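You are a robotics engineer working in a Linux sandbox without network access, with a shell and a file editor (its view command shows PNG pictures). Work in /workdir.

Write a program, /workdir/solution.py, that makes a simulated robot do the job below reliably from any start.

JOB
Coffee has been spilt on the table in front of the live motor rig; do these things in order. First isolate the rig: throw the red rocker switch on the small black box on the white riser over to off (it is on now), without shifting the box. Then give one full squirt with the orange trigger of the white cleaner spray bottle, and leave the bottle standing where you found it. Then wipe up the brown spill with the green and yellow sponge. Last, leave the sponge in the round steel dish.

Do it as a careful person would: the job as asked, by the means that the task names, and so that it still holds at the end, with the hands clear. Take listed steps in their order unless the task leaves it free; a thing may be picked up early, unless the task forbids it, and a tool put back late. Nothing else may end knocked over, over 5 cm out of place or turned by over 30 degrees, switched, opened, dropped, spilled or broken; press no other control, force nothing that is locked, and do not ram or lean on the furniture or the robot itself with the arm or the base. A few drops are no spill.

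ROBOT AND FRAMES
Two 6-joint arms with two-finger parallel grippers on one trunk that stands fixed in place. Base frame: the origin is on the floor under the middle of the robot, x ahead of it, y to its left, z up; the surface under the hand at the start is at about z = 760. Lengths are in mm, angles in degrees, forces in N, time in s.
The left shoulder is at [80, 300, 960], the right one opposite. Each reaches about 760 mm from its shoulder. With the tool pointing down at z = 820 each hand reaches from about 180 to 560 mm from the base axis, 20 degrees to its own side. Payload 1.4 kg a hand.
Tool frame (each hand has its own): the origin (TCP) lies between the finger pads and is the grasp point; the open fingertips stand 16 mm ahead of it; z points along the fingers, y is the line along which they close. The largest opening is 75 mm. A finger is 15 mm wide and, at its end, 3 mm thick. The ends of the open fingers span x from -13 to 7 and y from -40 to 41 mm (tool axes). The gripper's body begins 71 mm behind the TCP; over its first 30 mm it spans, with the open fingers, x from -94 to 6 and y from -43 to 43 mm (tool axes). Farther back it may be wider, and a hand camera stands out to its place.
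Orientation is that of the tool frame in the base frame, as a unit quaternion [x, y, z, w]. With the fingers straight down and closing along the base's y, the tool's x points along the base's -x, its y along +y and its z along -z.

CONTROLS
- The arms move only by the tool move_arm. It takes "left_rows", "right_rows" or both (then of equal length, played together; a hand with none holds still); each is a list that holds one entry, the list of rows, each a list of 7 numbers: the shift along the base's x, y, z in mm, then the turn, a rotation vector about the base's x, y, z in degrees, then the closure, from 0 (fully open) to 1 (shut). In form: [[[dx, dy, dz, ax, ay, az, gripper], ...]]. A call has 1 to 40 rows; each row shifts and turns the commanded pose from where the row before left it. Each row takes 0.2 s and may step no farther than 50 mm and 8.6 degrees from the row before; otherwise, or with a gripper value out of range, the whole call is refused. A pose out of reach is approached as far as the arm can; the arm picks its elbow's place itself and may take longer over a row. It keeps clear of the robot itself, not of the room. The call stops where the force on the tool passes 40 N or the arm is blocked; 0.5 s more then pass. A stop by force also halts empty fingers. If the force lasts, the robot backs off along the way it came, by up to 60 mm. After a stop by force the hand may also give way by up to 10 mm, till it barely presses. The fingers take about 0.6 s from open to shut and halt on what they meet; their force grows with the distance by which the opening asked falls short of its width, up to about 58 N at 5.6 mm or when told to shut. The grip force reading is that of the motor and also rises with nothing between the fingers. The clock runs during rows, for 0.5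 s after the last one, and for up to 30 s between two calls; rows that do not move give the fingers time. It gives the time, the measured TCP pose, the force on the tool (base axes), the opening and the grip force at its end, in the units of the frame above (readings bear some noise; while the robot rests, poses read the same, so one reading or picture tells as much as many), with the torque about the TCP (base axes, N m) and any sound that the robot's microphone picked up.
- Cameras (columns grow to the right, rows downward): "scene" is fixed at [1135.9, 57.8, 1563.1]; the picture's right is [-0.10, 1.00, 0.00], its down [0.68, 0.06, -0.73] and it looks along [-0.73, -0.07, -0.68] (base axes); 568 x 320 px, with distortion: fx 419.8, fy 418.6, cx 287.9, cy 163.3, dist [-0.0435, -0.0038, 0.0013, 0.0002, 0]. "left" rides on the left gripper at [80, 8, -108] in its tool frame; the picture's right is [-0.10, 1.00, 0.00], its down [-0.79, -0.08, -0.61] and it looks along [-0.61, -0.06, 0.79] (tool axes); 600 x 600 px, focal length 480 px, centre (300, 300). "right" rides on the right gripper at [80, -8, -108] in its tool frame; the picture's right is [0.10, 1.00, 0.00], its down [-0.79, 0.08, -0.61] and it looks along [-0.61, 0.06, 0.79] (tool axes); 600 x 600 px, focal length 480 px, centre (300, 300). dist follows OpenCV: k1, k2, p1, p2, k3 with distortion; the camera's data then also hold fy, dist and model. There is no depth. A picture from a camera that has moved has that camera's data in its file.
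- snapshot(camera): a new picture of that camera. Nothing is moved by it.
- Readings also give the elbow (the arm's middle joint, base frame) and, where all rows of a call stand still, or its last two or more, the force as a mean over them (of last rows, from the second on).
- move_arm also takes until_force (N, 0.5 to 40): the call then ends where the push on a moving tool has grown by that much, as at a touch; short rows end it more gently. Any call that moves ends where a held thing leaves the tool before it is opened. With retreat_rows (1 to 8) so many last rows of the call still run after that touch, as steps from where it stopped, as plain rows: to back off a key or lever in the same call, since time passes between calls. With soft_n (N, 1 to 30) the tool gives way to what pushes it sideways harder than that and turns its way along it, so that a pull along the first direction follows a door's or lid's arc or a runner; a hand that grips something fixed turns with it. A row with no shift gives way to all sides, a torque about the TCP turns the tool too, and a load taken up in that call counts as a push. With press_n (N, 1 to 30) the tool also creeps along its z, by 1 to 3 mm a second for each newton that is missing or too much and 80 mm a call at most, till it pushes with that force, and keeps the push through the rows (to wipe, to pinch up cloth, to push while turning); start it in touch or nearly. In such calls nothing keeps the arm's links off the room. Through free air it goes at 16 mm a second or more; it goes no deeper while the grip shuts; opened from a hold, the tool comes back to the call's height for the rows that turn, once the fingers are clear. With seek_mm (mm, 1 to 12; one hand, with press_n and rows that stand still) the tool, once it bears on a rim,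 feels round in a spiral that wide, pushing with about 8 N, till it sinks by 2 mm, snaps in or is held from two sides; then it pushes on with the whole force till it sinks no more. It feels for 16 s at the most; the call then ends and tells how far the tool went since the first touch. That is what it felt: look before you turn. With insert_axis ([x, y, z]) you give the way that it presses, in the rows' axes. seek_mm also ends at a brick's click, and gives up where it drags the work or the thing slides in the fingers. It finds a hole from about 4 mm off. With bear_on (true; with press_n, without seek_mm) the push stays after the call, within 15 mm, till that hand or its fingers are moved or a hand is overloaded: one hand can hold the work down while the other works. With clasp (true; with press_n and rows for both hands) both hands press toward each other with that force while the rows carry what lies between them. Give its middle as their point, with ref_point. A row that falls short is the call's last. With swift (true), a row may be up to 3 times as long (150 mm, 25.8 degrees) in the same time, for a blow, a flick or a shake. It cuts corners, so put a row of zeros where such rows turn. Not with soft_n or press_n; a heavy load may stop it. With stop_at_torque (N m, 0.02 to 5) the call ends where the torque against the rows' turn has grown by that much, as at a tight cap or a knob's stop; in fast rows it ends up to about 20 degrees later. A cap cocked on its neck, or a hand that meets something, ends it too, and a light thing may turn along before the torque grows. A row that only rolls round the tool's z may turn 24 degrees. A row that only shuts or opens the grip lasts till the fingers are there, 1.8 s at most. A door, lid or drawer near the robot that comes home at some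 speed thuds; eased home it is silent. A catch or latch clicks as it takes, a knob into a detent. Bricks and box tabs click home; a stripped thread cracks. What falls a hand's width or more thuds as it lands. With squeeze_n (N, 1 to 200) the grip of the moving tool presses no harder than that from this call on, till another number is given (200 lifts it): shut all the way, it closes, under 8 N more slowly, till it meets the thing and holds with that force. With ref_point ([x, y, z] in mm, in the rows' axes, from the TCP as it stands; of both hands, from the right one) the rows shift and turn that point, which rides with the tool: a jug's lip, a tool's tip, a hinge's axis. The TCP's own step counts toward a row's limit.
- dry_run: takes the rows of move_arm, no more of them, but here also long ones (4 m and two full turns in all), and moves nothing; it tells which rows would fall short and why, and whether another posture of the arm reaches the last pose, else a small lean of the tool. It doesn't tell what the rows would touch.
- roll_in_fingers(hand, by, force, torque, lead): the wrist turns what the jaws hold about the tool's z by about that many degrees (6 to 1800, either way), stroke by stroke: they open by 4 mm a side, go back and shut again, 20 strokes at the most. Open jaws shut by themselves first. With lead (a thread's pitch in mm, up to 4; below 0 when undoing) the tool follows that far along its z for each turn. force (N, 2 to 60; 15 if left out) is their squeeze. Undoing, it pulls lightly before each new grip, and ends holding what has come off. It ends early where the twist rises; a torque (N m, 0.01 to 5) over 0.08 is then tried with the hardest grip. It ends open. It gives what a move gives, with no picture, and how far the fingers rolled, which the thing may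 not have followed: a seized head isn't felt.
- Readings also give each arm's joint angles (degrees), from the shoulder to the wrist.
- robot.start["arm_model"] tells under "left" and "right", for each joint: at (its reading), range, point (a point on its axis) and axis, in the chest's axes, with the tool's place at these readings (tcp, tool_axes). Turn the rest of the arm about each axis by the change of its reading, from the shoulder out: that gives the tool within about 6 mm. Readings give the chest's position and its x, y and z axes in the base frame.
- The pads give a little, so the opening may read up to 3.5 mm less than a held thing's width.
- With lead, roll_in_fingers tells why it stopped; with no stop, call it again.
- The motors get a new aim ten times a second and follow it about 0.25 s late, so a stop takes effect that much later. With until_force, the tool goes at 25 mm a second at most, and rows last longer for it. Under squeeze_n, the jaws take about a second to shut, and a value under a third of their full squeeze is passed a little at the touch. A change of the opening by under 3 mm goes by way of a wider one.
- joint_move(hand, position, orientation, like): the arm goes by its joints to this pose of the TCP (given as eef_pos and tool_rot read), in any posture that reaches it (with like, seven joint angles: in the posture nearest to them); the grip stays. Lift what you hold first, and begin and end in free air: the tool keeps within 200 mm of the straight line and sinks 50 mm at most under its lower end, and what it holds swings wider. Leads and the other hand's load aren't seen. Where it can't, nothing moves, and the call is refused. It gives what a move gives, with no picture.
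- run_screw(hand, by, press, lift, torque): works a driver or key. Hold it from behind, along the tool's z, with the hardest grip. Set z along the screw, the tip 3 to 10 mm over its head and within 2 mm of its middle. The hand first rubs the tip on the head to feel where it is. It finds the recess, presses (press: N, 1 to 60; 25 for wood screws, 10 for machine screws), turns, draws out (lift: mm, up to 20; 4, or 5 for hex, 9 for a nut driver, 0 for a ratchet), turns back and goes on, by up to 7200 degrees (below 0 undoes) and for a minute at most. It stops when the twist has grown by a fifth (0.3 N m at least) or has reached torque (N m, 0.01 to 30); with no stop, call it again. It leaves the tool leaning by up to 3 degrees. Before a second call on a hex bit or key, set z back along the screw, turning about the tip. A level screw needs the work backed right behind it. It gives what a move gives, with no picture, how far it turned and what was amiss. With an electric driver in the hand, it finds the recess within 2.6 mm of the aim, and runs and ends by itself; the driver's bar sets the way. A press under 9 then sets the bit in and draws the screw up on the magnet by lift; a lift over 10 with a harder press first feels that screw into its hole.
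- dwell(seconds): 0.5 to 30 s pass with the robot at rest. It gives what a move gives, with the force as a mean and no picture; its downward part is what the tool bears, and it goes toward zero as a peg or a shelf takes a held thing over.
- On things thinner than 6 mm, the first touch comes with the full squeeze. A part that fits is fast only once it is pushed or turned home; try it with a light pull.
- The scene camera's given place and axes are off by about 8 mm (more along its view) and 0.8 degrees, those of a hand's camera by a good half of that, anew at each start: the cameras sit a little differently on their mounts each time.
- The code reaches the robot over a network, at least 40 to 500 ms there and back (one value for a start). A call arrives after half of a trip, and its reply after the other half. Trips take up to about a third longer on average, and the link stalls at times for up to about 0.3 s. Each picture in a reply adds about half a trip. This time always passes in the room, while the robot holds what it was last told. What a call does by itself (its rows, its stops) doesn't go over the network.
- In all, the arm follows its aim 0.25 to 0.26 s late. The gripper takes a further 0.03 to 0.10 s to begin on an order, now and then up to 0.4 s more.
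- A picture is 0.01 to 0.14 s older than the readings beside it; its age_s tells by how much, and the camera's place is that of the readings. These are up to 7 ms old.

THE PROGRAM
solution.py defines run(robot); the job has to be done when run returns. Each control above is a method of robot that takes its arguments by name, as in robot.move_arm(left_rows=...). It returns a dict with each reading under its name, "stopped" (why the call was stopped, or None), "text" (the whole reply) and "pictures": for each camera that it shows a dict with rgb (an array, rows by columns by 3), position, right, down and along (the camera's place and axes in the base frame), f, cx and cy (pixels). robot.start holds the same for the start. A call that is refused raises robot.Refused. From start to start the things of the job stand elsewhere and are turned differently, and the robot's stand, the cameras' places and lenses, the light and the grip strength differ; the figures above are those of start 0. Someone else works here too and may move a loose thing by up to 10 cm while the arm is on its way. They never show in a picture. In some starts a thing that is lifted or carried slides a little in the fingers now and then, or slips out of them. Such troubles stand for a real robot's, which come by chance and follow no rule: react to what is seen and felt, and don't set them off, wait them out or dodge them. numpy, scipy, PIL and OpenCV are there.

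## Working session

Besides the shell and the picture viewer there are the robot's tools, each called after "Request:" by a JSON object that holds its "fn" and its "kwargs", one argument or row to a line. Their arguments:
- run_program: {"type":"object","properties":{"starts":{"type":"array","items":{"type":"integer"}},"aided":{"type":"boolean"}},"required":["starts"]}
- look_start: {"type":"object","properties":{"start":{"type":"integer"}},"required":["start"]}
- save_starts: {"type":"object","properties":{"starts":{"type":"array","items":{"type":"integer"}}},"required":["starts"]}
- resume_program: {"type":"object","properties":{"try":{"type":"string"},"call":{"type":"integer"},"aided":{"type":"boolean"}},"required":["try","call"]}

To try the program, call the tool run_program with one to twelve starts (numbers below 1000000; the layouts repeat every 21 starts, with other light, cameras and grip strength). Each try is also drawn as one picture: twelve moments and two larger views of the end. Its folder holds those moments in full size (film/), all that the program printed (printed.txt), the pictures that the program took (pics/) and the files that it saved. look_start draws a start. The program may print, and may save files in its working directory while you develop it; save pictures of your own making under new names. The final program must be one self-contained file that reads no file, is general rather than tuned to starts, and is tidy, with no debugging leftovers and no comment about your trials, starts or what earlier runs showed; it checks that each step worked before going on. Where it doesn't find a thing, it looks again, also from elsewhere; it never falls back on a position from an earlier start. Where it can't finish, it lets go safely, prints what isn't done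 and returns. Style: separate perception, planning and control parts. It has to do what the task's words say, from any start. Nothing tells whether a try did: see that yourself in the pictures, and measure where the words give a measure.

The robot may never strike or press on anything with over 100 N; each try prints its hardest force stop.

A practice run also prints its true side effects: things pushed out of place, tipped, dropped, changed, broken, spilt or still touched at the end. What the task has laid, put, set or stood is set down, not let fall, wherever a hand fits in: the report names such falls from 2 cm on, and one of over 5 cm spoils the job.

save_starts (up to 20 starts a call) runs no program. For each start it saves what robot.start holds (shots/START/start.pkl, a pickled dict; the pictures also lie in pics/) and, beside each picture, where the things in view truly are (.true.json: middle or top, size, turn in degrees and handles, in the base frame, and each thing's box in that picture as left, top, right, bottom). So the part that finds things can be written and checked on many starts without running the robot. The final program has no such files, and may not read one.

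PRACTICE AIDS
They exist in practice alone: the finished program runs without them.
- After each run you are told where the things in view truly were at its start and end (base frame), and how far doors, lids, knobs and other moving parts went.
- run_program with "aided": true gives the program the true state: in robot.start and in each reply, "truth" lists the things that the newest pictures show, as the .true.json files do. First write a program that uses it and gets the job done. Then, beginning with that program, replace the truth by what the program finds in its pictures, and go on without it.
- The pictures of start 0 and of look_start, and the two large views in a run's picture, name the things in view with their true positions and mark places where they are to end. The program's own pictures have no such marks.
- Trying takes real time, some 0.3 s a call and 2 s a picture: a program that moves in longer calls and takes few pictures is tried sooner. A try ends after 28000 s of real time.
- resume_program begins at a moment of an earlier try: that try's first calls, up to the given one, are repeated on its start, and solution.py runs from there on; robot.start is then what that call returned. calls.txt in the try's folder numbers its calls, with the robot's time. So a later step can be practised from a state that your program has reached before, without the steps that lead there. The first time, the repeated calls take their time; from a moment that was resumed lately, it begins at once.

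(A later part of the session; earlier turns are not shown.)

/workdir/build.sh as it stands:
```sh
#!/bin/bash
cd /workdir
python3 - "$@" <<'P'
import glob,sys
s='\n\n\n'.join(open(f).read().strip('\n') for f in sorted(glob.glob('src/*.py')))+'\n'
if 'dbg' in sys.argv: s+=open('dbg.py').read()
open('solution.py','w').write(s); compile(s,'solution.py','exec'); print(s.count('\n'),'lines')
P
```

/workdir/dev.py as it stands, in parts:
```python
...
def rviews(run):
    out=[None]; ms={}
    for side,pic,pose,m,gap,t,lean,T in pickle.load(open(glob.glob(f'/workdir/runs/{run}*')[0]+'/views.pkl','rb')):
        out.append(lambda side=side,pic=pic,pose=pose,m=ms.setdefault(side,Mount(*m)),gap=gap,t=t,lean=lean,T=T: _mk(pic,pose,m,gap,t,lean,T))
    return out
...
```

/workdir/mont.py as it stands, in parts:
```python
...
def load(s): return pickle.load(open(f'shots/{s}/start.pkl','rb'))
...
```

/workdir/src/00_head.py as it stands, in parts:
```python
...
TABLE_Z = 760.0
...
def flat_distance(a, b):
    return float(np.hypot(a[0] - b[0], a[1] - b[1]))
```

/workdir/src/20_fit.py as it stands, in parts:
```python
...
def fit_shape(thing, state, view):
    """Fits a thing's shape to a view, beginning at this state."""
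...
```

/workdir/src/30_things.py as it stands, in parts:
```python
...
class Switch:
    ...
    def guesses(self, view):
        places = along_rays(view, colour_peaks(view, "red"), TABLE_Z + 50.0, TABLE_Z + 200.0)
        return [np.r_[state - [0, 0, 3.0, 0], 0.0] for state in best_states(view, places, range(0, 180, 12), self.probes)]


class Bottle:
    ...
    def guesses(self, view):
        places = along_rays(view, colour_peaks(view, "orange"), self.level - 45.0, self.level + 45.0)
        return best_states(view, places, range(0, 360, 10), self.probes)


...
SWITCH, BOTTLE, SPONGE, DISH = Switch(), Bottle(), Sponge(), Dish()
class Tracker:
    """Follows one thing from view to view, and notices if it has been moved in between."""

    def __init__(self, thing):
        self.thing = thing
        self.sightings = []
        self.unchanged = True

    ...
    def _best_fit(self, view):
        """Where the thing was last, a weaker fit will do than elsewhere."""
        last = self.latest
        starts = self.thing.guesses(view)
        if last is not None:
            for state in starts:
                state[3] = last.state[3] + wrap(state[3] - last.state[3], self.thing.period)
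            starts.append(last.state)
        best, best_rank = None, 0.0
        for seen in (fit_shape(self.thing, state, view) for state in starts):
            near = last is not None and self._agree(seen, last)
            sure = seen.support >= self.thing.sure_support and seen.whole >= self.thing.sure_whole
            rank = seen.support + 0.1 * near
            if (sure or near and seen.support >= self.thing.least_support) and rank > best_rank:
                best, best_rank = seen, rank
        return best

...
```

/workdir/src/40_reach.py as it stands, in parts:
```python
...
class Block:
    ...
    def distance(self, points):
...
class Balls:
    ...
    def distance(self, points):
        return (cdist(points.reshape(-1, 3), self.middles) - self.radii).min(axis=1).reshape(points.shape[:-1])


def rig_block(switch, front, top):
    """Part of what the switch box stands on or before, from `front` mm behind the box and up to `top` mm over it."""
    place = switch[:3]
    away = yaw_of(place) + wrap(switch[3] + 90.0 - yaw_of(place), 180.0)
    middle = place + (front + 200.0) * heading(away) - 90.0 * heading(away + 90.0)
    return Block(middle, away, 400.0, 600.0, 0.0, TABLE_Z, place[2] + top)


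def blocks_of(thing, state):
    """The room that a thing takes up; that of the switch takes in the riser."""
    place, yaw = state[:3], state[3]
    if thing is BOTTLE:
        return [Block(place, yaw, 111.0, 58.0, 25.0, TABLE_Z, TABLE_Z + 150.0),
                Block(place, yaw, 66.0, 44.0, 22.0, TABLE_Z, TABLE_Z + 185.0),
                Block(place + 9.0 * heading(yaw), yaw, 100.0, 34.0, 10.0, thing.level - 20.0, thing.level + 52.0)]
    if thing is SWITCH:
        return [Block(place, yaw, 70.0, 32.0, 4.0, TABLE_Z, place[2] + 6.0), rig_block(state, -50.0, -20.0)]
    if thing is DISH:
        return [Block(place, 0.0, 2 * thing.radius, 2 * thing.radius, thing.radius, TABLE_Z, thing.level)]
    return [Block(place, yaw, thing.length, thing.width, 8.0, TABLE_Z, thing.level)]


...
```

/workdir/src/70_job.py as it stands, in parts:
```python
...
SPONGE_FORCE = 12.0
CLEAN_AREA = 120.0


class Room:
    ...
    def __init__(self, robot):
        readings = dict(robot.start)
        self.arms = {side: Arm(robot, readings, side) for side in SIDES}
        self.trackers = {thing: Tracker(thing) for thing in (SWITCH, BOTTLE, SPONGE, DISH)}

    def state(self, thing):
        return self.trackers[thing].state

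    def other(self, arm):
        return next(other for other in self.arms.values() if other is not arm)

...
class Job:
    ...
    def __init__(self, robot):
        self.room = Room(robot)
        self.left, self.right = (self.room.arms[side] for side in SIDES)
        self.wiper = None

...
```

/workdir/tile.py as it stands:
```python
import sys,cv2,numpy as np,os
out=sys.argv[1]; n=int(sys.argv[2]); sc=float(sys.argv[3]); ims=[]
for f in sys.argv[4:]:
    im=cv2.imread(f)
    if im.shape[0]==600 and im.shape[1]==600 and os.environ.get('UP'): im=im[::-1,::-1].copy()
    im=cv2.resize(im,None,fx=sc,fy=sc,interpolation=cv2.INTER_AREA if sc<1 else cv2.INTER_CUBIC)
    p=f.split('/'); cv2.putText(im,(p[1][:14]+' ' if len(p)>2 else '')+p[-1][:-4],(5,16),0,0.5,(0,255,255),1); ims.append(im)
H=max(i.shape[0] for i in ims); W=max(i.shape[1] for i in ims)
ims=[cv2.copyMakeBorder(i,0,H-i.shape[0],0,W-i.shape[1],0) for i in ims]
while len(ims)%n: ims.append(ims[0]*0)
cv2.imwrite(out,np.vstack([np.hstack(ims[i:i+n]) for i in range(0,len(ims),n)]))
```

Request:
{"fn": "run_program", "kwargs": {
  "starts": [106,107,108,109,110],
  "aided": true
}}

```text
start 106: the program ran to its end; ended at 374 s after 230 calls; force stops 0; side effects: none; picture: runs/022_start106/film.png
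truly, at the start (base frame, mm): red motor switch middle [638.0, -60.0, 878.0], turned to 12.0 degrees (shut -12.0, open 12.0); kitchen cleaner spray trigger middle [500.0, -201.0, 985.0], turned to -0.0 degrees (shut 0.0, open 20.0); sponge middle [323.0, 134.0, 776.0]; steel parts dish middle [393.0, 315.0, 781.0], turned 179.0 degrees; kitchen cleaner spray middle [500.0, -237.0, 895.0], turned -90.0 degrees; left sprung contact middle [589.0, 527.0, 785.0], slid to -0.0 (shut 0.0, open 2.0); orange cell tester middle [620.0, 500.0, 775.0], turned -90.0 degrees; test button middle [632.0, 500.0, 790.0], slid to -0.0 (shut 0.0, open 2.0); marker pen middle [700.0, 410.0, 769.0], turned -10.0 degrees; red battery lead middle [693.0, 100.0, 880.0]; red supply lead middle [650.0, -200.0, 861.0]; black test lead middle [669.0, -293.0, 871.0]; white sensor cable middle [711.0, -347.0, 872.0]; black switch box middle [638.0, -60.0, 865.0], turned -90.0 degrees; black crocodile clip middle [717.0, -245.0, 886.0], turned -90.0 degrees; red crocodile clip middle [759.0, 72.0, 963.0], turned -85.0 degrees
truly, at the end (base frame, mm): red motor switch middle [638.0, -60.0, 878.0], turned to 12.0 degrees (shut -12.0, open 12.0); kitchen cleaner spray trigger middle [500.0, -201.0, 985.0], turned to -0.0 degrees (shut 0.0, open 20.0); sponge middle [470.0, 255.0, 800.0]; steel parts dish middle [383.0, 317.0, 781.0], turned 179.0 degrees; kitchen cleaner spray middle [500.0, -237.0, 895.0], turned -90.0 degrees
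truly, parts that move: red motor switch turns from -12 (shut) to 12 (open) degrees: 12 at the start, 12 to 12 on the way, 12 at the end; kitchen cleaner spray trigger turns from 0 (shut) to 20 (open) degrees: -0 at the start, -0 to -0 on the way, -0 at the end; left sprung contact slides from 0 (shut) to 2 (open) mm: -0 at the start, -0 to -0 on the way, -0 at the end; test button slides from 0 (shut) to 2 (open) mm: -0 at the start, -0 to -0 on the way, -0 at the end; yellow pointer turns from 0 (shut) to 140 (open) degrees: 97 at the start, 97 to 97 on the way, 97 at the end; right sprung contact slides from 0 (shut) to 2 (open) mm: -0 at the start, -0 to -0 on the way, -0 at the end
Stopped because the hand can't get to the sponge. Not done: leaving the sponge in the dish.

start 107: the program ran to its end; ended at 313 s after 179 calls; force stops 0; side effects: none; picture: runs/022_start107/film.png
truly, at the start (base frame, mm): red motor switch middle [638.0, -60.0, 878.0], turned to 12.0 degrees (shut -12.0, open 12.0); kitchen cleaner spray trigger middle [500.0, -201.0, 985.0], turned to -0.0 degrees (shut 0.0, open 20.0); sponge middle [312.0, 116.0, 776.0]; steel parts dish middle [578.0, 277.0, 781.0], turned -172.0 degrees; kitchen cleaner spray middle [500.0, -237.0, 895.0], turned -90.0 degrees; orange cell tester middle [620.0, 500.0, 775.0], turned -90.0 degrees; test button middle [632.0, 500.0, 790.0], slid to -0.0 (shut 0.0, open 2.0); marker pen middle [700.0, 410.0, 769.0], turned -10.0 degrees; red battery lead middle [693.0, 100.0, 880.0]; red supply lead middle [650.0, -200.0, 861.0]; black test lead middle [669.0, -293.0, 871.0]; white sensor cable middle [711.0, -347.0, 872.0]; black switch box middle [638.0, -60.0, 865.0],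 turned -90.0 degrees; red crocodile clip middle [759.0, 72.0, 963.0], turned -85.0 degrees; yellow battery cell middle [790.0, 461.0, 771.0], turned 0.0 degrees; yellow pointer middle [737.0, -190.0, 901.0], turned to 97.0 degrees (shut 0.0, open 140.0)
truly, at the end (base frame, mm): red motor switch middle [638.0, -60.0, 878.0], turned to 12.0 degrees (shut -12.0, open 12.0); kitchen cleaner spray trigger middle [500.0, -201.0, 985.0], turned to -0.0 degrees (shut 0.0, open 20.0); sponge middle [582.0, 277.0, 790.0]; steel parts dish middle [578.0, 277.0, 781.0], turned -172.0 degrees; kitchen cleaner spray middle [500.0, -237.0, 895.0], turned -90.0 degrees
truly, parts that move: red motor switch turns from -12 (shut) to 12 (open) degrees: 12 at the start, 12 to 12 on the way, 12 at the end; kitchen cleaner spray trigger turns from 0 (shut) to 20 (open) degrees: -0 at the start, -0 to -0 on the way, -0 at the end; test button slides from 0 (shut) to 2 (open) mm: -0 at the start, -0 to -0 on the way, -0 at the end; yellow pointer turns from 0 (shut) to 140 (open) degrees: 97 at the start, 97 to 97 on the way, 97 at the end; left sprung contact slides from 0 (shut) to 2 (open) mm: -0 at the start, -0 to -0 on the way, -0 at the end
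Done: the rig is off, one squirt is given, the spill is wiped up and the sponge lies in the dish.

start 108: the program ran to its end; ended at 257 s after 182 calls; force stops 0; side effects: sponge tipped; sponge was dropped, not set down; picture: runs/022_start108/film.png
truly, at the start (base frame, mm): red motor switch middle [638.0, -10.0, 878.0], turned to 12.0 degrees (shut -12.0, open 12.0); kitchen cleaner spray trigger middle [500.0, -151.0, 985.0], turned to -0.0 degrees (shut 0.0, open 20.0); sponge middle [409.0, 190.0, 776.0]; steel parts dish middle [480.0, 383.0, 781.0], turned 81.0 degrees; kitchen cleaner spray middle [500.0, -187.0, 895.0], turned -90.0 degrees; black test lead middle [669.0, -243.0, 871.0]; red supply lead middle [650.0, -150.0, 861.0]; red battery lead middle [693.0, 150.0, 880.0]; orange cell tester middle [620.0, 550.0, 775.0], turned -90.0 degrees; test button middle [632.0, 550.0, 790.0], slid to -0.0 (shut 0.0, open 2.0); marker pen middle [700.0, 460.0, 769.0], turned -10.0 degrees; black switch box middle [638.0, -10.0, 865.0], turned -90.0 degrees; red crocodile clip middle [759.0, 122.0, 963.0], turned -85.0 degrees; white paper sheet middle [789.0, -130.0, 868.0], its own corners [[687.0, 21.0, 866.0], [681.0, -276.0, 864.0], [891.0, -281.0, 868.0], [897.0, 16.0, 868.0]], 100% lying open; lead battery middle [793.0, 119.0, 908.0], turned -85.0 degrees; black battery lead middle [751.0, -27.0, 895.0]
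truly, at the end (base frame, mm): red motor switch middle [638.0, -10.0, 878.0], turned to 12.0 degrees (shut -12.0, open 12.0); kitchen cleaner spray trigger middle [500.0, -151.0, 985.0], turned to -0.0 degrees (shut 0.0, open 20.0); sponge middle [484.0, 204.0, 776.0]; steel parts dish middle [480.0, 383.0, 781.0], turned 81.0 degrees; kitchen cleaner spray middle [500.0, -187.0, 895.0], turned -90.0 degrees
truly, parts that move: red motor switch turns from -12 (shut) to 12 (open) degrees: 12 at the start, 12 to 12 on the way, 12 at the end; kitchen cleaner spray trigger turns from 0 (shut) to 20 (open) degrees: -0 at the start, -0 to -0 on the way, -0 at the end; test button slides from 0 (shut) to 2 (open) mm: -0 at the start, -0 to -0 on the way, -0 at the end; yellow pointer turns from 0 (shut) to 140 (open) degrees: 97 at the start, 97 to 97 on the way, 97 at the end
Stopped because the sponge can't be found. Not done: leaving the sponge in the dish.

start 109: the program ran to its end; ended at 294 s after 205 calls; force stops 0; side effects: sponge tipped; picture: runs/022_start109/film.png
truly, at the start (base frame, mm): red motor switch middle [638.0, -60.0, 878.0], turned to 12.0 degrees (shut -12.0, open 12.0); kitchen cleaner spray trigger middle [500.0, -201.0, 985.0], turned to -0.0 degrees (shut 0.0, open 20.0); sponge middle [362.0, 144.0, 776.0]; steel parts dish middle [440.0, 339.0, 781.0], turned 36.0 degrees; kitchen cleaner spray middle [500.0, -237.0, 895.0], turned -90.0 degrees; orange cell tester middle [620.0, 500.0, 775.0], turned -90.0 degrees; red battery lead middle [693.0, 100.0, 880.0]; red supply lead middle [650.0, -200.0, 861.0]; black test lead middle [669.0, -293.0, 871.0]; white sensor cable middle [711.0, -347.0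, 872.0]; black switch box middle [638.0, -60.0, 865.0], turned -90.0 degrees; black crocodile clip middle [717.0, -245.0, 886.0], turned -90.0 degrees; red crocodile clip middle [759.0, 72.0, 963.0], turned -85.0 degrees; yellow pointer middle [737.0, -190.0, 901.0], turned to 97.0 degrees (shut 0.0, open 140.0); black crocodile clip middle [746.0, -221.0, 893.0], turned -90.0 degrees; grey computer mouse middle [645.0, -567.0, 777.0], turned -90.0 degrees
truly, at the end (base frame, mm): red motor switch middle [638.0, -60.0, 878.0], turned to 12.0 degrees (shut -12.0, open 12.0); kitchen cleaner spray trigger middle [500.0, -201.0, 985.0], turned to -0.0 degrees (shut 0.0, open 20.0); sponge middle [431.0, 328.0, 806.0]; steel parts dish middle [440.0, 339.0, 781.0], turned 36.0 degrees; kitchen cleaner spray middle [500.0, -237.0, 895.0], turned -90.0 degrees
truly, parts that move: red motor switch turns from -12 (shut) to 12 (open) degrees: 12 at the start, 12 to 12 on the way, 12 at the end; kitchen cleaner spray trigger turns from 0 (shut) to 20 (open) degrees: -0 at the start, -0 to -0 on the way, -0 at the end; yellow pointer turns from 0 (shut) to 140 (open) degrees: 97 at the start, 97 to 97 on the way, 97 at the end; right sprung contact slides from 0 (shut) to 2 (open) mm: -0 at the start, -0 to -0 on the way, -0 at the end; test button slides from 0 (shut) to 2 (open) mm: -0 at the start, -0 to -0 on the way, -0 at the end; left sprung contact slides from 0 (shut) to 2 (open) mm: -0 at the start, -0 to -0 on the way, -0 at the end
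Stopped because the sponge can't be found. Not done: leaving the sponge in the dish.

start 110: the program ran to its end; ended at 49 s after 34 calls; force stops 0; side effects: sponge was laid on the spill, not wiped over it; picture: runs/022_start110/film.png
truly, at the start (base frame, mm): red motor switch middle [638.0, -60.0, 878.0], turned to 12.0 degrees (shut -12.0, open 12.0); kitchen cleaner spray trigger middle [500.0, -201.0, 985.0], turned to -0.0 degrees (shut 0.0, open 20.0); sponge middle [377.0, 127.0, 776.0]; steel parts dish middle [349.0, 331.0, 781.0], turned -132.0 degrees; kitchen cleaner spray middle [500.0, -237.0, 895.0], turned -90.0 degrees; orange cell tester middle [620.0, 500.0, 775.0], turned -90.0 degrees; marker pen middle [700.0, 410.0, 769.0], turned -10.0 degrees; red battery lead middle [693.0, 100.0, 880.0]; red supply lead middle [650.0, -200.0, 861.0]; black test lead middle [669.0, -293.0, 871.0]; white sensor cable middle [711.0, -347.0, 872.0]; black switch box middle [638.0, -60.0, 865.0], turned -90.0 degrees; black crocodile clip middle [717.0, -245.0, 886.0], turned -90.0 degrees; red crocodile clip middle [759.0, 72.0, 963.0], turned -85.0 degrees; yellow battery cell middle [790.0, 461.0, 771.0], turned 0.0 degrees; yellow pointer middle [737.0, -190.0, 901.0], turned to 97.0 degrees (shut 0.0, open 140.0)
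truly, at the end (base frame, mm): red motor switch middle [638.0, -60.0, 878.0], turned to 12.0 degrees (shut -12.0, open 12.0); kitchen cleaner spray trigger middle [500.0, -201.0, 985.0], turned to -0.0 degrees (shut 0.0, open 20.0); sponge middle [377.0, 127.0, 776.0]; steel parts dish middle [349.0, 331.0, 781.0], turned -132.0 degrees; kitchen cleaner spray middle [500.0, -237.0, 895.0], turned -90.0 degrees
truly, parts that move: red motor switch turns from -12 (shut) to 12 (open) degrees: 12 at the start, 12 to 12 on the way, 12 at the end; kitchen cleaner spray trigger turns from 0 (shut) to 20 (open) degrees: -0 at the start, -0 to -0 on the way, -0 at the end; yellow pointer turns from 0 (shut) to 140 (open) degrees: 97 at the start, 97 to 97 on the way, 97 at the end
Stopped because the sponge is out of reach. Not done: wiping up the spill, leaving the sponge in the dish.
```

```bash
cd /workdir; short() { sed -E 's/ -> .*gap/ gap/; s/ n[0-9]+ d\[[^]]*\]//' | cut -c1-170; }; echo 110; grep -vE 'snap' runs/022_start110/trace.txt | tail -22 | cut -c1-200; echo 106; grep -n -E '!!|dish|sponge' runs/022_start106/trace.txt | grep -vE 'scrub|glide|rest<' | tail -50 | short | head -36
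```

```text
110
!! fake dish [ 916.4 -370.5  802.2    0. ]
12 t20 l _mv2<travel n3 d[ 48.9 -56.8 -68.6] -> [321.3  74.9 975.5] F[ 1. -0.  3.] gap 74.9/0.0 
13 t20 l _mv2<rest n1 d[0. 0. 0.] -> [321.3  74.9 975.5] F[-0.  1.  1.] gap 74.9/0.1 
15 t23 l _mv2<travel n11 d[-108.2  353.7   24.5] -> [211.8 427.1 994.6] F[-2. -3. -2.] gap 74.9/0.1 
16 t27 r _mv2<travel n13 d[ 154.7  397.3 -105.7] -> [365.2 -32.6 895.2] F[-5. -5. -1.] gap 75.1/0.0 
17 t28 r _mv2<rest n1 d[0. 0. 0.] -> [365.2 -32.4 895.3] F[-3. -4. -1.] gap 75.1/0.0 
19 t29 r _mv2<travel n1 d[-0.  -0.5 -2.1] -> [365.5 -28.6 893.8] F[-6. -4. -1.] gap 75.1/0.0 
20 t30 r _mv2<rest n1 d[0. 0. 0.] -> [365.6 -28.6 893.9] F[-4. -3. -1.] gap 75.1/0.1 
22 t31 r _mv2<travel n2 d[-22.9 -24.9  38.4] -> [348.8 -52.1 931.7] F[5. 5. 2.] gap 75.1/0.1 
23 t32 r _mv2<rest n1 d[0. 0. 0.] -> [347.7 -53.  930.2] F[4. 3. 0.] gap 75.1/0.0 
24 t33 r _mv2<rest n1 d[0. 0. 0.] -> [347.7 -53.  930.1] F[2. 2. 1.] gap 75.1/0.1 
    plan sponge right score -12.62 tilt 25
!! let_go <run_path>.Trouble: the sponge is out of reach
26 t36 l _mv2<grip n8 d[0. 0. 0.] -> [212.  427.4 995. ] F[-1. -2. -1.] gap 74.9/0.0 
27 t38 r _mv2<grip n8 d[0. 0. 0.] -> [347.6 -53.2 930.1] F[2. 2. 0.] gap 75.1/0.1 
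28 t39 r _mv2<glide n3 d[-3.  -2.6 11. ] -> [340.8 -58.3 936. ] F[ 0.  1. -2.] gap 75.1/0.0 
29 t41 r _mv2<glide n5 d[ 0.8 -0.  16.1] -> [342.9 -57.8 952.3] F[-2. -2. -3.] gap 75.1/0.1 
30 t42 r _mv2<glide n3 d[-4.3 -3.1 10.7] -> [338.  -61.4 962.1] F[ 1.  1. -3.] gap 75.1/0.1 
31 t44 r _mv2<glide n4 d[-2.4 -2.  11.9] -> [336.8 -63.1 973.7] F[-1.  0. -2.] gap 75.1/0.1 
32 t45 r _mv2<glide n4 d[-4.2 -2.9 11.3] -> [333.6 -65.9 987.3] F[-1. -0. -3.] gap 75.1/0.0 
33 t46 r _mv2<glide n3 d[-4.  -2.6  8.7] -> [328.7 -69.2 995. ] F[-2. -4. -4.] gap 75.1/0.1 
34 t49 r _mv2<travel n11 d[-115.6 -359.4    5. ] -> [ 212.3 -426.1 1003.2] F[-3.  2. -2.] gap 75.1/0.0 
106
141:118 t212 l _mv2<travel gap 36.2/7.4 sponge=[368,143,788] 
142:119 t215 r _mv2<travel gap 75.0/0.1 sponge=[367,144,788] 
147:123 t221 l _mv2<settle gap 36.2/7.3 sponge=[363,146,836] 
148:124 t224 l _mv2<get_over_dish gap 36.2/7.1 sponge=[471,256,841] 
149:125 t224 l _mv2<settle gap 36.2/7.4 sponge=[470,257,837] 
152:    dish NOT SEEN true [393.0, 315.0, 781.0] 179.0
153:!! fake dish [465.9 260.7 802.5  -0.7]
160:134 t240 l _mv2<grip gap 74.8/0.0 sponge=[479,254,800] 
170:    dish NOT SEEN true [383.0, 317.0, 781.0] 179.0
174:    dish [368.2 317.1 798.7  -0.7] sup 0.83 whole 0.33 n1 lean [-0.2  2.4 -0.9] true [383.0, 317.0, 781.0] 179.0
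175:    sponge NOT SEEN true [470.0, 255.0, 800.0] 
179:    dish [361.  317.3 797.8  -0.8] sup 0.86 whole 0.33 n2 lean [-0.3  2.8 -0.5] true [383.0, 317.0, 781.0] 179.0
180:    sponge NOT SEEN true [470.0, 255.0, 800.0] 
181:    plan sponge left score 0.94 tilt 18
185:    sponge NOT SEEN true [470.0, 255.0, 800.0] 
188:    sponge NOT SEEN true [470.0, 255.0, 800.0] 
192:    sponge [580.2 270.5 787.2 238.5] sup 0.94 whole 1.00 n1 lean [-0.7 -8.9 -0.3] true [470.0, 255.0, 800.0] 
193:    plan sponge left score 0.63 tilt 25
198:    sponge NOT SEEN true [470.0, 255.0, 800.0] 
201:    sponge NOT SEEN true [470.0, 255.0, 800.0] 
205:    sponge [571.7 279.6 791.8 239.3] sup 0.92 whole 1.00 n2 lean [ 0.  -9.  -0.1] true [470.0, 255.0, 800.0] 
206:    plan sponge left score 0.64 tilt 25
210:    sponge NOT SEEN true [470.0, 255.0, 800.0] 
213:    sponge NOT SEEN true [470.0, 255.0, 800.0] 
218:    sponge [569.7 280.3 792.8 239.2] sup 0.92 whole 1.00 n3 lean [ 0.5 -8.8 -0.1] true [470.0, 255.0, 800.0] 
219:    plan sponge left score 0.65 tilt 38
224:    sponge NOT SEEN true [470.0, 255.0, 800.0] 
227:    sponge NOT SEEN true [470.0, 255.0, 800.0] 
231:    sponge [567.  281.6 792.9 239.1] sup 0.90 whole 1.00 n4 lean [ 0.9 -8.7 -0.1] true [470.0, 255.0, 800.0] 
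232:    plan sponge left score 0.72 tilt 38
236:    sponge NOT SEEN true [470.0, 255.0, 800.0] 
239:    sponge NOT SEEN true [470.0, 255.0, 800.0] 
243:    sponge [563.4 283.3 793.4 239.1] sup 0.92 whole 1.00 n4 lean [ 1.4 -8.1 -0. ] true [470.0, 255.0, 800.0] 
244:    plan sponge left score 0.79 tilt 38
248:    sponge NOT SEEN true [470.0, 255.0, 800.0] 
251:    sponge NOT SEEN true [470.0, 255.0, 800.0] 
```

```bash
cd /workdir && grep -vE 'rest<|<rest' runs/022_start110/trace.txt | head -18 | cut -c1-190; echo; grep -E '^    (dish|sponge) ' runs/020_start110/trace.txt | head -5 | cut -c1-170; cat pics.sh; sed -n 1,150p src/20_fit.py
```

```text
!! cfg {'drops': [{'inside': ['get_over_dish', 'follow'], 'outside': ['settle', 'travel'], 'share': 1.0}], 'dish': {'inside': 'get_over_dish', 'left': 1, 'off': (90, 30)}}
1 t3 l _mv2<withdraw n11 d[-183.7  128.7  114.6] -> [211.7 427.6 999.6] F[0. 0. 0.] gap 74.9/0.0 
2 t5 r _mv2<withdraw n8 d[ -89.6 -128.8  115.7] -> [ 213.1 -427.8  998. ] F[-1.  3. -3.] gap 75.1/0.0 
3 t8 r _mv2<travel n9 d[ 96.9 207.8  72. ] -> [ 308.9 -222.5 1073.3] F[2. 1. 4.] gap 75.1/0.1 
6 snap right #1
    bottle [ 503.2 -240.2  967.    95.9] sup 0.79 whole 1.00 n1 lean [ 3.3 -1.5  0. ] true [500.0, -237.0, 895.0] -90.0
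    switch [642.2 -51.1 861.4  90.2   7.9] sup 0.77 whole 1.00 n1 lean [ 4.3 -1.3  0.1] true [638.0, -60.0, 878.0] 12.0
7 t12 r _mv2<travel n9 d[ -96.3 -206.4  -72.4] -> [ 213.8 -425.1  998.5] F[-1.  2. -1.] gap 75.1/0.0 
8 t15 l _mv2<travel n9 d[  58.1 -297.7   40.2] -> [ 270.3  132.4 1038.9] F[-3.  4. -4.] gap 74.9/0.0 
11 snap left #2
    sponge [373.  128.3 798.3 146.2] sup 1.00 whole 1.00 n1 lean [-0.9  0.5  0. ] true [377.0, 127.0, 776.0] 
    dish [ 826.4 -400.5  802.2    0. ] sup 0.79 whole 0.28 n1 lean [-0.3  0.7 -0.2] true [349.0, 331.0, 781.0] -132.0
!! fake dish [ 916.4 -370.5  802.2    0. ]
12 t20 l _mv2<travel n3 d[ 48.9 -56.8 -68.6] -> [321.3  74.9 975.5] F[ 1. -0.  3.] gap 74.9/0.0 
14 snap left #3
15 t23 l _mv2<travel n11 d[-108.2  353.7   24.5] -> [211.8 427.1 994.6] F[-2. -3. -2.] gap 74.9/0.1 
16 t27 r _mv2<travel n13 d[ 154.7  397.3 -105.7] -> [365.2 -32.6 895.2] F[-5. -5. -1.] gap 75.1/0.0 
18 snap right #4

    sponge [373.1 128.8 797.9 146.1] sup 1.00 whole 1.00 n1 lean [-0.9  0.5 -0. ] true [377.0, 127.0, 776.0] 
    dish NOT SEEN true [349.0, 331.0, 781.0] -132.0
    sponge [376.2 135.4 798.7 145.1] sup 1.00 whole 0.79 n2 lean [-1.3  0.5 -1.1] true [377.0, 127.0, 776.0] 
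    dish [347.5 335.7 801.4   0.4] sup 0.98 whole 0.92 n1 lean [-0.9  0.2 -1.4] true [349.0, 331.0, 781.0] -132.0
    sponge [374.2 131.1 797.9 144.1] sup 1.00 whole 1.00 n3 lean [ 0.6 -1.1 -2. ] true [377.0, 127.0, 776.0] 
#!/bin/bash
# pics.sh run ncols scale idx...  (idx = snapshot number, from 1)
cd /workdir; r=$(ls -d runs/$1*); n=$2; sc=$3; shift 3; all=($(ls $r/pics/*.png | grep -v /000_)); F=""
for i in "$@"; do if [ $i -gt 0 ]; then F="$F ${all[$((i-1))]}"; else F="$F ${all[$i]}"; fi; done
UP=1 python3 tile.py mine/t.png $n $sc $F

# ======================================================================================
# Perception: fitting a thing's shape to pictures
# ======================================================================================

OUTLINE_SPOTS = 48
LEAN_SPREAD = 3.0


def rounded_slab(length, width, radius, bottom, top):
    """Corner points of an upright slab with rounded corners, its length along x."""
    angles = np.radians(np.arange(0, 360, 15) + 7.5)
    ring = radius * np.c_[np.cos(angles), np.sin(angles)]
    ring += np.sign(ring) * [length / 2 - radius, width / 2 - radius]
    return np.vstack([np.c_[ring, np.full(len(ring), z)] for z in {bottom, top}])


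def disc(radius, bottom, top):
    return rounded_slab(2 * radius, 2 * radius, radius, bottom, top)


def bar(start, end, thickness, width):
    """Corner points of a bar that runs from one (x, z) to another; its width lies along y."""
    along = np.subtract(end, start) / np.linalg.norm(np.subtract(end, start))
    across = np.array([along[1], -along[0]]) * thickness / 2
    return np.array([[(p + s * across)[0], t * width / 2, (p + s * across)[1]]
                     for p in (np.array(start), np.array(end)) for s in (-1, 1) for t in (-1, 1)])


def placed(points, state):
    """Points of a thing's own frame in the room; a state begins with x, y, z and yaw."""
    return np.asarray(points, float) @ turn(UP * state[3]).T + state[:3]


@dataclass
class Edges:
    """Spots of a convex part's outline at which a picture shows an edge.

    Each lies a `share` of the way from the part's `first` corner point to its `second`.
    """
    first: np.ndarray
    second: np.ndarray
    share: np.ndarray
    normals: np.ndarray
    pixels: np.ndarray
    in_sight: int

    def gaps(self, corners):
        """How far the outline through these corner pixels runs outside the edges."""
        at = corners[self.first] + self.share[:, None] * (corners[self.second] - corners[self.first])
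        return np.sum((at - self.pixels) * self.normals, axis=1)


def find_edges(view, corners, colour, reach):
    """Looks for edges of a colour within `reach` pixels of the outline round these corner pixels."""
    hull = cv2.convexHull(corners.astype(np.float32), returnPoints=False).ravel()
    first, second = hull, np.roll(hull, -1)
    sides = corners[second] - corners[first]
    lengths = np.linalg.norm(sides, axis=1) + 1e-6
    ends = np.cumsum(lengths)
    spots = (np.arange(OUTLINE_SPOTS) + 0.5) * ends[-1] / OUTLINE_SPOTS
    side = np.searchsorted(ends, spots)
    share = 1.0 - (ends[side] - spots) / lengths[side]
    at = corners[first[side]] + share[:, None] * sides[side]
    normals = sides[side][:, ::-1] * [1.0, -1.0] / lengths[side, None]
    normals *= np.sign(np.sum(normals * (at - corners[hull].mean(axis=0)), axis=1))[:, None]
    offsets = np.arange(-reach, reach + 0.01, 0.25)

    def profile(image, shift):
        return view.sample(image, at[:, None] + (offsets + shift)[None, :, None] * normals[:, None])

    strength, match = view.colours.strength[colour], view.colours.match.get(colour)
    drop = profile(strength, -1.0) - profile(strength, 1.0)
    drop = np.abs(drop) if match is None else drop * (profile(match, -2.0) > 0.5) * (profile(match, 2.5) < 0.5)
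    drop *= np.minimum(profile(view.clear, -2.0), profile(view.clear, 2.5)) > 0.99
    drop *= np.exp(-0.5 * (offsets / reach) ** 2)
    best = np.argmax(drop, axis=1)
    good = (drop.max(axis=1) > 3.0) & (best > 0) & (best < len(offsets) - 1)
    return Edges(first[side][good], second[side][good], share[good], normals[good],
                 (at + offsets[best, None] * normals)[good], int(view.sees(at).sum()))


@dataclass
class Sighting:
    """A thing's shape as fitted to one view.

    The state is in terms of that view's readings, so it is where that hand has to be sent.
    `support` is the share of the outline in sight that shows as an edge, `whole` the share in
    sight, and `grain` the number of pixels by which a good edge may be off.
    """
    view: View
    state: np.ndarray
    lean: np.ndarray
    grain: float
    edges: list = field(default_factory=list)
    support: float = 0.0
    whole: float = 0.0

    def gaps(self, parts, lean, slip=0.0):
        return [edges.gaps(self.view.project(points, lean, slip)) / self.grain
                for (points, _), edges in zip(parts, self.edges)]


def adjust(thing, newest, older=(), tolerance=np.inf, rounds=3):
    """Improves a sighting's state and lean so that they agree with its edges and with older sightings.

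    The older ones tell the hand's lean, and count the less the farther the hand has come since.
    Gives the state, the lean and the strain, which is large if the sightings don't go together.
    """
    size = len(newest.state)
    prior = np.r_[newest.state, 0.6 * newest.view.lean, np.zeros(6 * len(older))]
    x = np.r_[newest.state, newest.lean, np.zeros(6 * len(older))]
    prior[2] = prior[2] if thing.level is None else thing.level
    scale = [*thing.spread, *[LEAN_SPREAD] * 3]
    for other in older:
        way = np.linalg.norm(other.view.tcp - newest.view.tcp)
        way += 4.0 * np.linalg.norm(rotvec_of(other.view.rot @ newest.view.rot.T))
        scale += [0.5 + 0.004 * way] * 3 + [2.0 + 0.01 * way] * 3
    scale = np.array(scale)

    def gaps(x):
        parts, lean = thing.parts(x[:size]), x[size:size + 3]
        found = newest.gaps(parts, lean)
        for other, drift in zip(older, x[size + 3:].reshape(-1, 6)):
            found += other.gaps(parts, lean + drift[:3], drift[3:])
        return np.concatenate(found)

    for _ in range(rounds):
        gap = gaps(x)
        slope = np.array([gaps(x + 0.01 * unit) - gap for unit in np.eye(len(x))]).T / 0.01
        weight = 1.0 / (1.0 + (gap / tolerance) ** 2) / 1.5 ** 2
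        normal = slope.T @ (weight[:, None] * slope) + np.diag(scale ** -2.0)
        x = x - np.linalg.solve(normal, slope.T @ (weight * gap) + (x - prior) / scale ** 2)
    return x[:size], x[size:size + 3], float(np.sum(((x - prior) / scale) ** 2))


def fit_shape(thing, state, view):
    """Fits a thing's shape to a view, beginning at this state."""
    grain = max(1.0, 0.5 * view.focal[0] / np.linalg.norm(state[:3] - view.eye))
    seen = Sighting(view, np.array(state, float), view.lean, grain)
    for reach in (10.0, 6.0, 4.0, 2.5, 2.0):
        seen.edges = [find_edges(view, view.project(points, seen.lean), colour, reach * grain)
                      for points, colour in thing.parts(seen.state)]
        seen.state, seen.lean, _ = adjust(thing, seen, tolerance=0.35 * reach)
    found = np.array([np.sum(np.abs(gap) < 1.5) for gap in seen.gaps(thing.parts(seen.state), seen.lean)])
    in_sight = np.array([edges.in_sight for edges in seen.edges])
    seen.whole = float(in_sight.mean() / OUTLINE_SPOTS)
    weakest = np.min((found + 4.0) / (in_sight + 4.0))
    seen.support = float(np.sqrt(weakest * found.mean() / max(in_sight.mean(), 0.35 * OUTLINE_SPOTS)))
    return seen
```

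```bash
cd /workdir && cat dev.py | head -70; nproc; python3 -c "
import pickle;v=pickle.load(open('runs/020_start110/views.pkl','rb'));print(len(v)); print(v[8][7]['sponge']); print(v[8][7]['steel parts dish']); print(v[8][7].keys())"
```

```text
import glob,pickle,json,sys
exec(''.join(open(f).read() for f in sorted(glob.glob('/workdir/src/*.py'))))
np.set_printoptions(precision=1,suppress=True,linewidth=200)
def rpose(d,h): return np.array(d[h+'_eef_pos'],float),Rotation.from_quat(d[h+'_tool_rot']).as_matrix()
def shot(s): return pickle.load(open(f'/workdir/shots/{s}/start.pkl','rb'))
def truth(s): return {t['name']:t for t in json.load(open(f'/workdir/shots/{s}/pics/000_scene.true.json'))['things']}
def xviews(run,h,start):
    s,l=pickle.load(open(glob.glob(f'/workdir/runs/{run}*/log.pkl')[0],'rb')); d0=shot(start)
    m=calibrate_mount(View(d0['pictures'][h],rpose(d0,h))); out=[]; d=dict(s)
    for e in l:
        d={**d,**e[1]}
        if h in e[1].get('pictures',{}) and e[0]!='start': out.append(View(e[1]['pictures'][h],rpose(d,h),m,d[h+'_finger_gap']))
    return out
def tile(ims,n,out='/workdir/mine/t.png',sc=1):
    H=max(i.shape[0] for i in ims); W=max(i.shape[1] for i in ims)
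    ims=[cv2.copyMakeBorder(np.ascontiguousarray(i),0,H-i.shape[0],0,W-i.shape[1],0) for i in ims]
    while len(ims)%n: ims.append(ims[0]*0)
    im=np.vstack([np.hstack(ims[i:i+n]) for i in range(0,len(ims),n)])
    cv2.imwrite(out,cv2.resize(im,None,fx=sc,fy=sc,interpolation=cv2.INTER_AREA)[:,:,::-1])
def draw(v,parts,im=None,z=1):
    im=cv2.resize(v.rgb,None,fx=z,fy=z,interpolation=cv2.INTER_CUBIC) if im is None else im
    for pts,c in parts:
        u=(v.project(pts)+.5)*z-.5
        cv2.polylines(im,[(cv2.convexHull(u.astype(np.float32))*16).astype(np.int32)],True,(0,255,255),1,cv2.LINE_AA,4)
    return im
def crop(v,parts,size=400):
    u=v.project(np.vstack([p for p,_ in parts])); c=(u.max(0)+u.min(0))/2; r=np.ptp(u,axis=0).max()*.65; z=size/(2*r)
    M=np.array([[z,0,size/2-z*c[0]],[0,z,size/2-z*c[1]]]); im=cv2.warpAffine(v.rgb,M,(size,size),flags=cv2.INTER_CUBIC)
    im=(255*(im/255.)**.7).astype(np.uint8)
    for pts,_ in parts:
        uu=v.project(pts)@M[:,:2].T+M[:,2]
        cv2.polylines(im,[(cv2.convexHull(uu.astype(np.float32))*16).astype(np.int32)],True,(0,255,255),1,cv2.LINE_AA,4)
    return im
def aim_lean(v,X,u):
    a=v.rays([u])[0]; a/=np.linalg.norm(a); b=X-v.eye; b/=np.linalg.norm(b); v.lean=v.lean+np.degrees(np.cross(a,b))
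def blob_near(v,colour,X,minarea=60):
    m=cv2.morphologyEx(((v.colours.match[colour]*v.clear)>.5).astype(np.uint8),cv2.MORPH_OPEN,np.ones((7,7),np.uint8)); n,lab,st,c=cv2.connectedComponentsWithStats(m)
    u=v.project(X)[0]; k=[i for i in range(1,n) if st[i,4]>minarea]; return c[min(k,key=lambda i:np.linalg.norm(c[i]-u))]

def held_pts(t): return None if t is None else sponge_bounds(t)
def rviews(run):
    out=[None]; ms={}
    for side,pic,pose,m,gap,t,lean,T in pickle.load(open(glob.glob(f'/workdir/runs/{run}*')[0]+'/views.pkl','rb')):
        out.append(lambda side=side,pic=pic,pose=pose,m=ms.setdefault(side,Mount(*m)),gap=gap,t=t,lean=lean,T=T: _mk(pic,pose,m,gap,t,lean,T))
    return out
def _mk(pic,pose,m,gap,t,lean,T):
    v=View(pic,pose,m,gap,held_pts(t)); v.lean=lean; v.T=T; v.tilt=t; return v
2
29
{'name': 'sponge', 'centre': [377.0, 127.0, 776.0], 'corners': [[431.0, 124.0, 763.0], [359.0, 178.0, 763.0], [323.0, 130.0, 777.0], [395.0, 76.0, 789.0]], 'top_z': 792.0}
{'name': 'steel parts dish', 'centre': [349.0, 331.0, 781.0], 'size': [150.0, 146.0, 42.0], 'yaw': -132.0, 'tilt': 0, 'foot_top_z': [760.0, 802.0]}
dict_keys(['red motor switch', 'kitchen cleaner spray trigger', 'sponge', 'steel parts dish', 'kitchen cleaner spray', 'red supply lead', 'black test lead', 'white sensor cable', 'black switch box', 'black crocodile clip', 'yellow pointer', 'grey computer mouse', 'black battery lead', 'loose-ended white wire', 'red battery lead', 'thin red wire', 'tyre dial', 'red crocodile clip', 'long blue wire', 'short white wire', 'white wire loop at the dial', 'blue controller board', 'wire-frame motor driver'])
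```

```bash
cd /workdir && cat > t13.py <<'P'
# all no-prior fits on stored views: true or false, support, whole, range
from dev import *
from multiprocessing import Pool
import os
cv2.setNumThreads(1)
N={'switch':'red motor switch','bottle':'kitchen cleaner spray','sponge':'sponge','dish':'steel parts dish'}
def job(run):
    out=[]; vs=rviews(run)
    T0={}
    for k in range(1,len(vs)):
        v=vs[k]()
        for th in (SWITCH,BOTTLE,SPONGE,DISH):
            c=np.array(v.T[N[th.name]]['centre'])
            for st in th.guesses(v):
                s=fit_shape(th,st,v)
                if s.support>0.5: out.append((run,k,th.name,flat_distance(s.state,c),s.support,s.whole,np.linalg.norm(s.state[:3]-v.eye),v.tilt is not None,s.state,s.lean-v.lean))
    return out
if __name__=='__main__':
    runs=[os.path.basename(d) for p in sys.argv[1:] for d in sorted(glob.glob(f'runs/{p}_*'))]
    with Pool(2) as p: r=sum(p.map(job,runs,1),[])
    pickle.dump(r,open('mine/fits.pkl','wb')); print(len(r))
P
OMP_NUM_THREADS=1 timeout 3000 python3 t13.py 019 020 021
```

```text
1951
```

```bash
cd /workdir && cat > t14.py <<'P'
from dev import *
r=pickle.load(open('mine/fits.pkl','rb'))
for th in (SWITCH,BOTTLE,SPONGE,DISH):
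    x=[e for e in r if e[2]==th.name]
    views={}
    for e in x: views.setdefault(e[:2],[]).append(e)
    best=[max(es,key=lambda e:e[4]+(e[5]>=th.sure_whole)) for es in views.values()]
    acc=[e for e in best if e[4]>=th.sure_support and e[5]>=th.sure_whole]
    lim=lambda e:30+0.12*e[6]
    print(th.name,'accepted',len(acc),'false',sum(e[3]>lim(e) for e in acc),'true sup pct',np.percentile([e[4]*100 for e in acc if e[3]<lim(e)],[2,10,50]),'range max',max(e[6] for e in acc if e[3]<lim(e)).round())
    for e in sorted([e for e in best if e[3]>lim(e) and e[4]>th.sure_support-0.06 and e[5]>=th.sure_whole-0.05],key=lambda e:-e[4])[:14]: print('   ',e[0],e[1],f'err {e[3]:.0f} sup {e[4]:.2f} whole {e[5]:.2f} range {e[6]:.0f} held {e[7]}',e[8],e[9])
print('held dish views'); print(sorted((round(e[5],2),round(e[4],2)) for e in best if e[7] and e[3]<40))
P
python3 t14.py
```

```text
switch accepted 122 false 0 true sup pct [68.3 69.9 79. ] range max 645.0
bottle accepted 106 false 0 true sup pct [58.9 61.8 65.7] range max 402.0
sponge accepted 172 false 0 true sup pct [ 93.2  97.7 100. ] range max 657.0
dish accepted 105 false 4 true sup pct [78.6 81.7 93.6] range max 638.0
    020_start108 2 err 794 sup 0.83 whole 0.78 range 607 held False [ 746.3 -364.5  803.9   -0.3] [1.4 0.1 0.5]
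    020_start114 17 err 627 sup 0.81 whole 0.38 range 767 held False [ 947.6 -180.   802.     0.2] [ 1.2 -1.  -0.1]
    019_start0 17 err 644 sup 0.80 whole 0.44 range 764 held False [ 934.6 -247.1  802.    -0.3] [ 1.1 -0.8  0.3]
    020_start110 12 err 866 sup 0.79 whole 0.28 range 912 held False [ 822.5 -394.2  801.8   -0. ] [-0.3  0.9 -0. ]
    020_start109 18 err 672 sup 0.76 whole 0.33 range 754 held False [ 886.8 -163.   801.4   -0. ] [ 1.1 -0.2  0.6]
    021_start124 17 err 714 sup 0.75 whole 0.40 range 766 held False [ 876.1 -297.6  804.2    0.3] [ 4.2 -0.1  0.3]
    021_start122 14 err 933 sup 0.74 whole 0.31 range 958 held False [ 904.1 -356.4  802.7   -0.1] [-1.1 -3.4  0. ]
    021_start116 18 err 694 sup 0.74 whole 0.38 range 745 held False [ 875.  -170.5  802.5   -0.2] [ 1.4 -0.8  0.6]
    021_start115 17 err 651 sup 0.74 whole 0.58 range 649 held False [ 670.8 -282.6  804.5    0.2] [8.7 0.8 0.6]
held dish views
[(0.23, 0.81), (0.25, 0.78), (0.26, 0.51), (0.27, 0.67), (0.28, 0.9), (0.28, 0.9), (0.29, 0.91), (0.3, 0.93), (0.32, 0.96), (0.33, 0.98), (0.33, 0.98), (0.33, 0.98), (0.34, 0.99), (0.34, 0.99), (0.34, 0.99), (0.35, 0.86), (0.35, 1.0), (0.35, 1.0), (0.35, 1.0), (0.36, 0.97), (0.4, 1.0), (0.42, 0.97), (0.43, 0.93), (0.45, 0.97), (0.46, 0.96), (0.48, 0.93), (0.55, 1.0)]
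```

```bash
cd /workdir && cat >> t14.py <<'P'
print('first looks')
for run in sorted({e[0] for e in best}):
    print(run[4:],[(e[1],round(e[4],2),round(e[5],2),int(e[6])) for e in sorted([e for e in best if e[0]==run and e[3]<60 and not e[7] and e[4]>0.7],key=lambda e:e[1])][:4])
P
python3 t14.py | sed -n '/first looks/,$p'
```

```text
first looks
start0 [(12, 0.98, 0.65, 522), (13, 0.77, 0.31, 575), (18, 0.72, 0.24, 264), (26, 0.79, 0.77, 284)]
start13 [(17, 0.88, 0.77, 420), (27, 0.77, 0.77, 282)]
start15 [(13, 1.0, 0.73, 542), (14, 0.95, 0.96, 530), (19, 0.91, 0.29, 321), (20, 0.85, 0.28, 312)]
start18 [(14, 0.87, 0.78, 390), (15, 0.87, 0.29, 633), (22, 0.92, 0.36, 635), (23, 0.91, 0.38, 624)]
start20 [(12, 0.95, 0.98, 361), (13, 0.93, 0.3, 567), (21, 0.71, 0.27, 559), (23, 0.7, 0.86, 285)]
start6 [(12, 0.96, 0.86, 494), (13, 0.96, 1.0, 505), (14, 0.97, 1.0, 512), (23, 0.94, 1.0, 515)]
start106 [(12, 0.93, 0.89, 385), (13, 0.96, 0.86, 549), (19, 0.91, 1.0, 548), (21, 0.94, 0.96, 551)]
start107 [(12, 0.97, 0.55, 532), (13, 0.97, 0.91, 605), (18, 0.95, 1.0, 480), (27, 0.76, 0.75, 285)]
start108 [(15, 0.97, 0.66, 449), (16, 0.97, 0.47, 597), (29, 0.75, 0.77, 282)]
start109 [(12, 0.84, 0.27, 431), (13, 0.79, 0.51, 555), (14, 0.89, 0.36, 578), (28, 0.79, 0.83, 282)]
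start110 [(13, 0.96, 0.92, 360), (14, 0.95, 0.43, 531), (15, 0.94, 0.54, 535), (25, 0.87, 0.54, 530)]
start112 [(13, 0.96, 0.88, 489), (14, 0.97, 1.0, 485), (15, 0.96, 0.98, 534), (20, 0.96, 0.53, 371)]
start113 [(15, 0.94, 0.84, 395), (16, 0.98, 0.64, 519), (20, 0.95, 0.36, 281), (27, 0.74, 0.84, 286)]
start114 [(12, 0.97, 0.61, 491), (13, 1.0, 0.48, 548), (18, 0.95, 0.92, 384), (25, 0.75, 0.79, 284)]
start115 [(12, 0.92, 0.4, 411), (20, 0.74, 0.48, 296), (28, 0.82, 0.79, 284)]
start116 [(13, 0.88, 0.27, 387), (14, 0.93, 0.62, 521), (28, 0.76, 0.81, 285)]
start117 [(14, 0.97, 1.0, 456), (15, 0.97, 0.75, 475), (25, 0.94, 0.85, 478), (26, 0.81, 0.86, 500)]
start119 [(18, 0.8, 0.67, 442), (34, 0.91, 0.76, 280)]
start121 [(13, 0.93, 0.58, 430), (14, 0.98, 0.64, 544), (15, 0.96, 0.68, 553), (28, 0.73, 0.81, 282)]
start122 [(15, 0.91, 0.91, 385), (16, 0.93, 0.42, 603), (26, 0.86, 0.59, 638), (27, 0.77, 0.52, 630)]
start124 [(12, 0.86, 0.71, 409), (13, 0.96, 0.74, 555), (26, 0.82, 0.67, 276)]
```

```bash
cd /workdir && python3 - <<'P'
def sub(p,a,b):
    s=open(p).read(); assert s.count(a)==1,(p,a,s.count(a)); open(p,'w').write(s.replace(a,b))
sub('src/30_things.py','''    def __init__(self, thing):
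        self.thing = thing
''','''    def __init__(self, thing, possible):
        """`possible(thing, place)` tells whether the thing can be at a place at all."""
        self.thing, self.possible = thing, possible
''')
sub('src/30_things.py','''            rank = seen.support + 0.1 * near
''','''            rank = (seen.support + 0.1 * near) * self.possible(self.thing, seen.state[:3])
''')
sub('src/70_job.py','Tracker(thing) for thing in','Tracker(thing, self.possible) for thing in')
sub('src/70_job.py','''    def other(self, arm):
''','''    def possible(self, thing, place):
        """Whether a thing can be at this place: all but the switch stand near the arms and before the riser."""
        if thing is SWITCH:
            return True
        near = min(flat_distance(place, arm.chain.shoulder) for arm in self.arms.values()) < TABLE_REACH
        switch = self.state(SWITCH)
        return near and (switch is None or riser_block(switch).distance(np.r_[place[:2], TABLE_Z + 1.0]) > 0.0)

    def other(self, arm):
''')
sub('src/70_job.py','''CLEAN_AREA = 120.0
''','''CLEAN_AREA = 120.0
TABLE_REACH = 660.0
''')
sub('src/40_reach.py','''def blocks_of(thing, state):''','''def riser_block(switch):
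    return rig_block(switch, -50.0, -20.0)


def blocks_of(thing, state):''')
sub('src/40_reach.py',"place[2] + 6.0), rig_block(state, -50.0, -20.0)]","place[2] + 6.0), riser_block(state)]")
P
./build.sh dbg
```

```text
1711 lines
```

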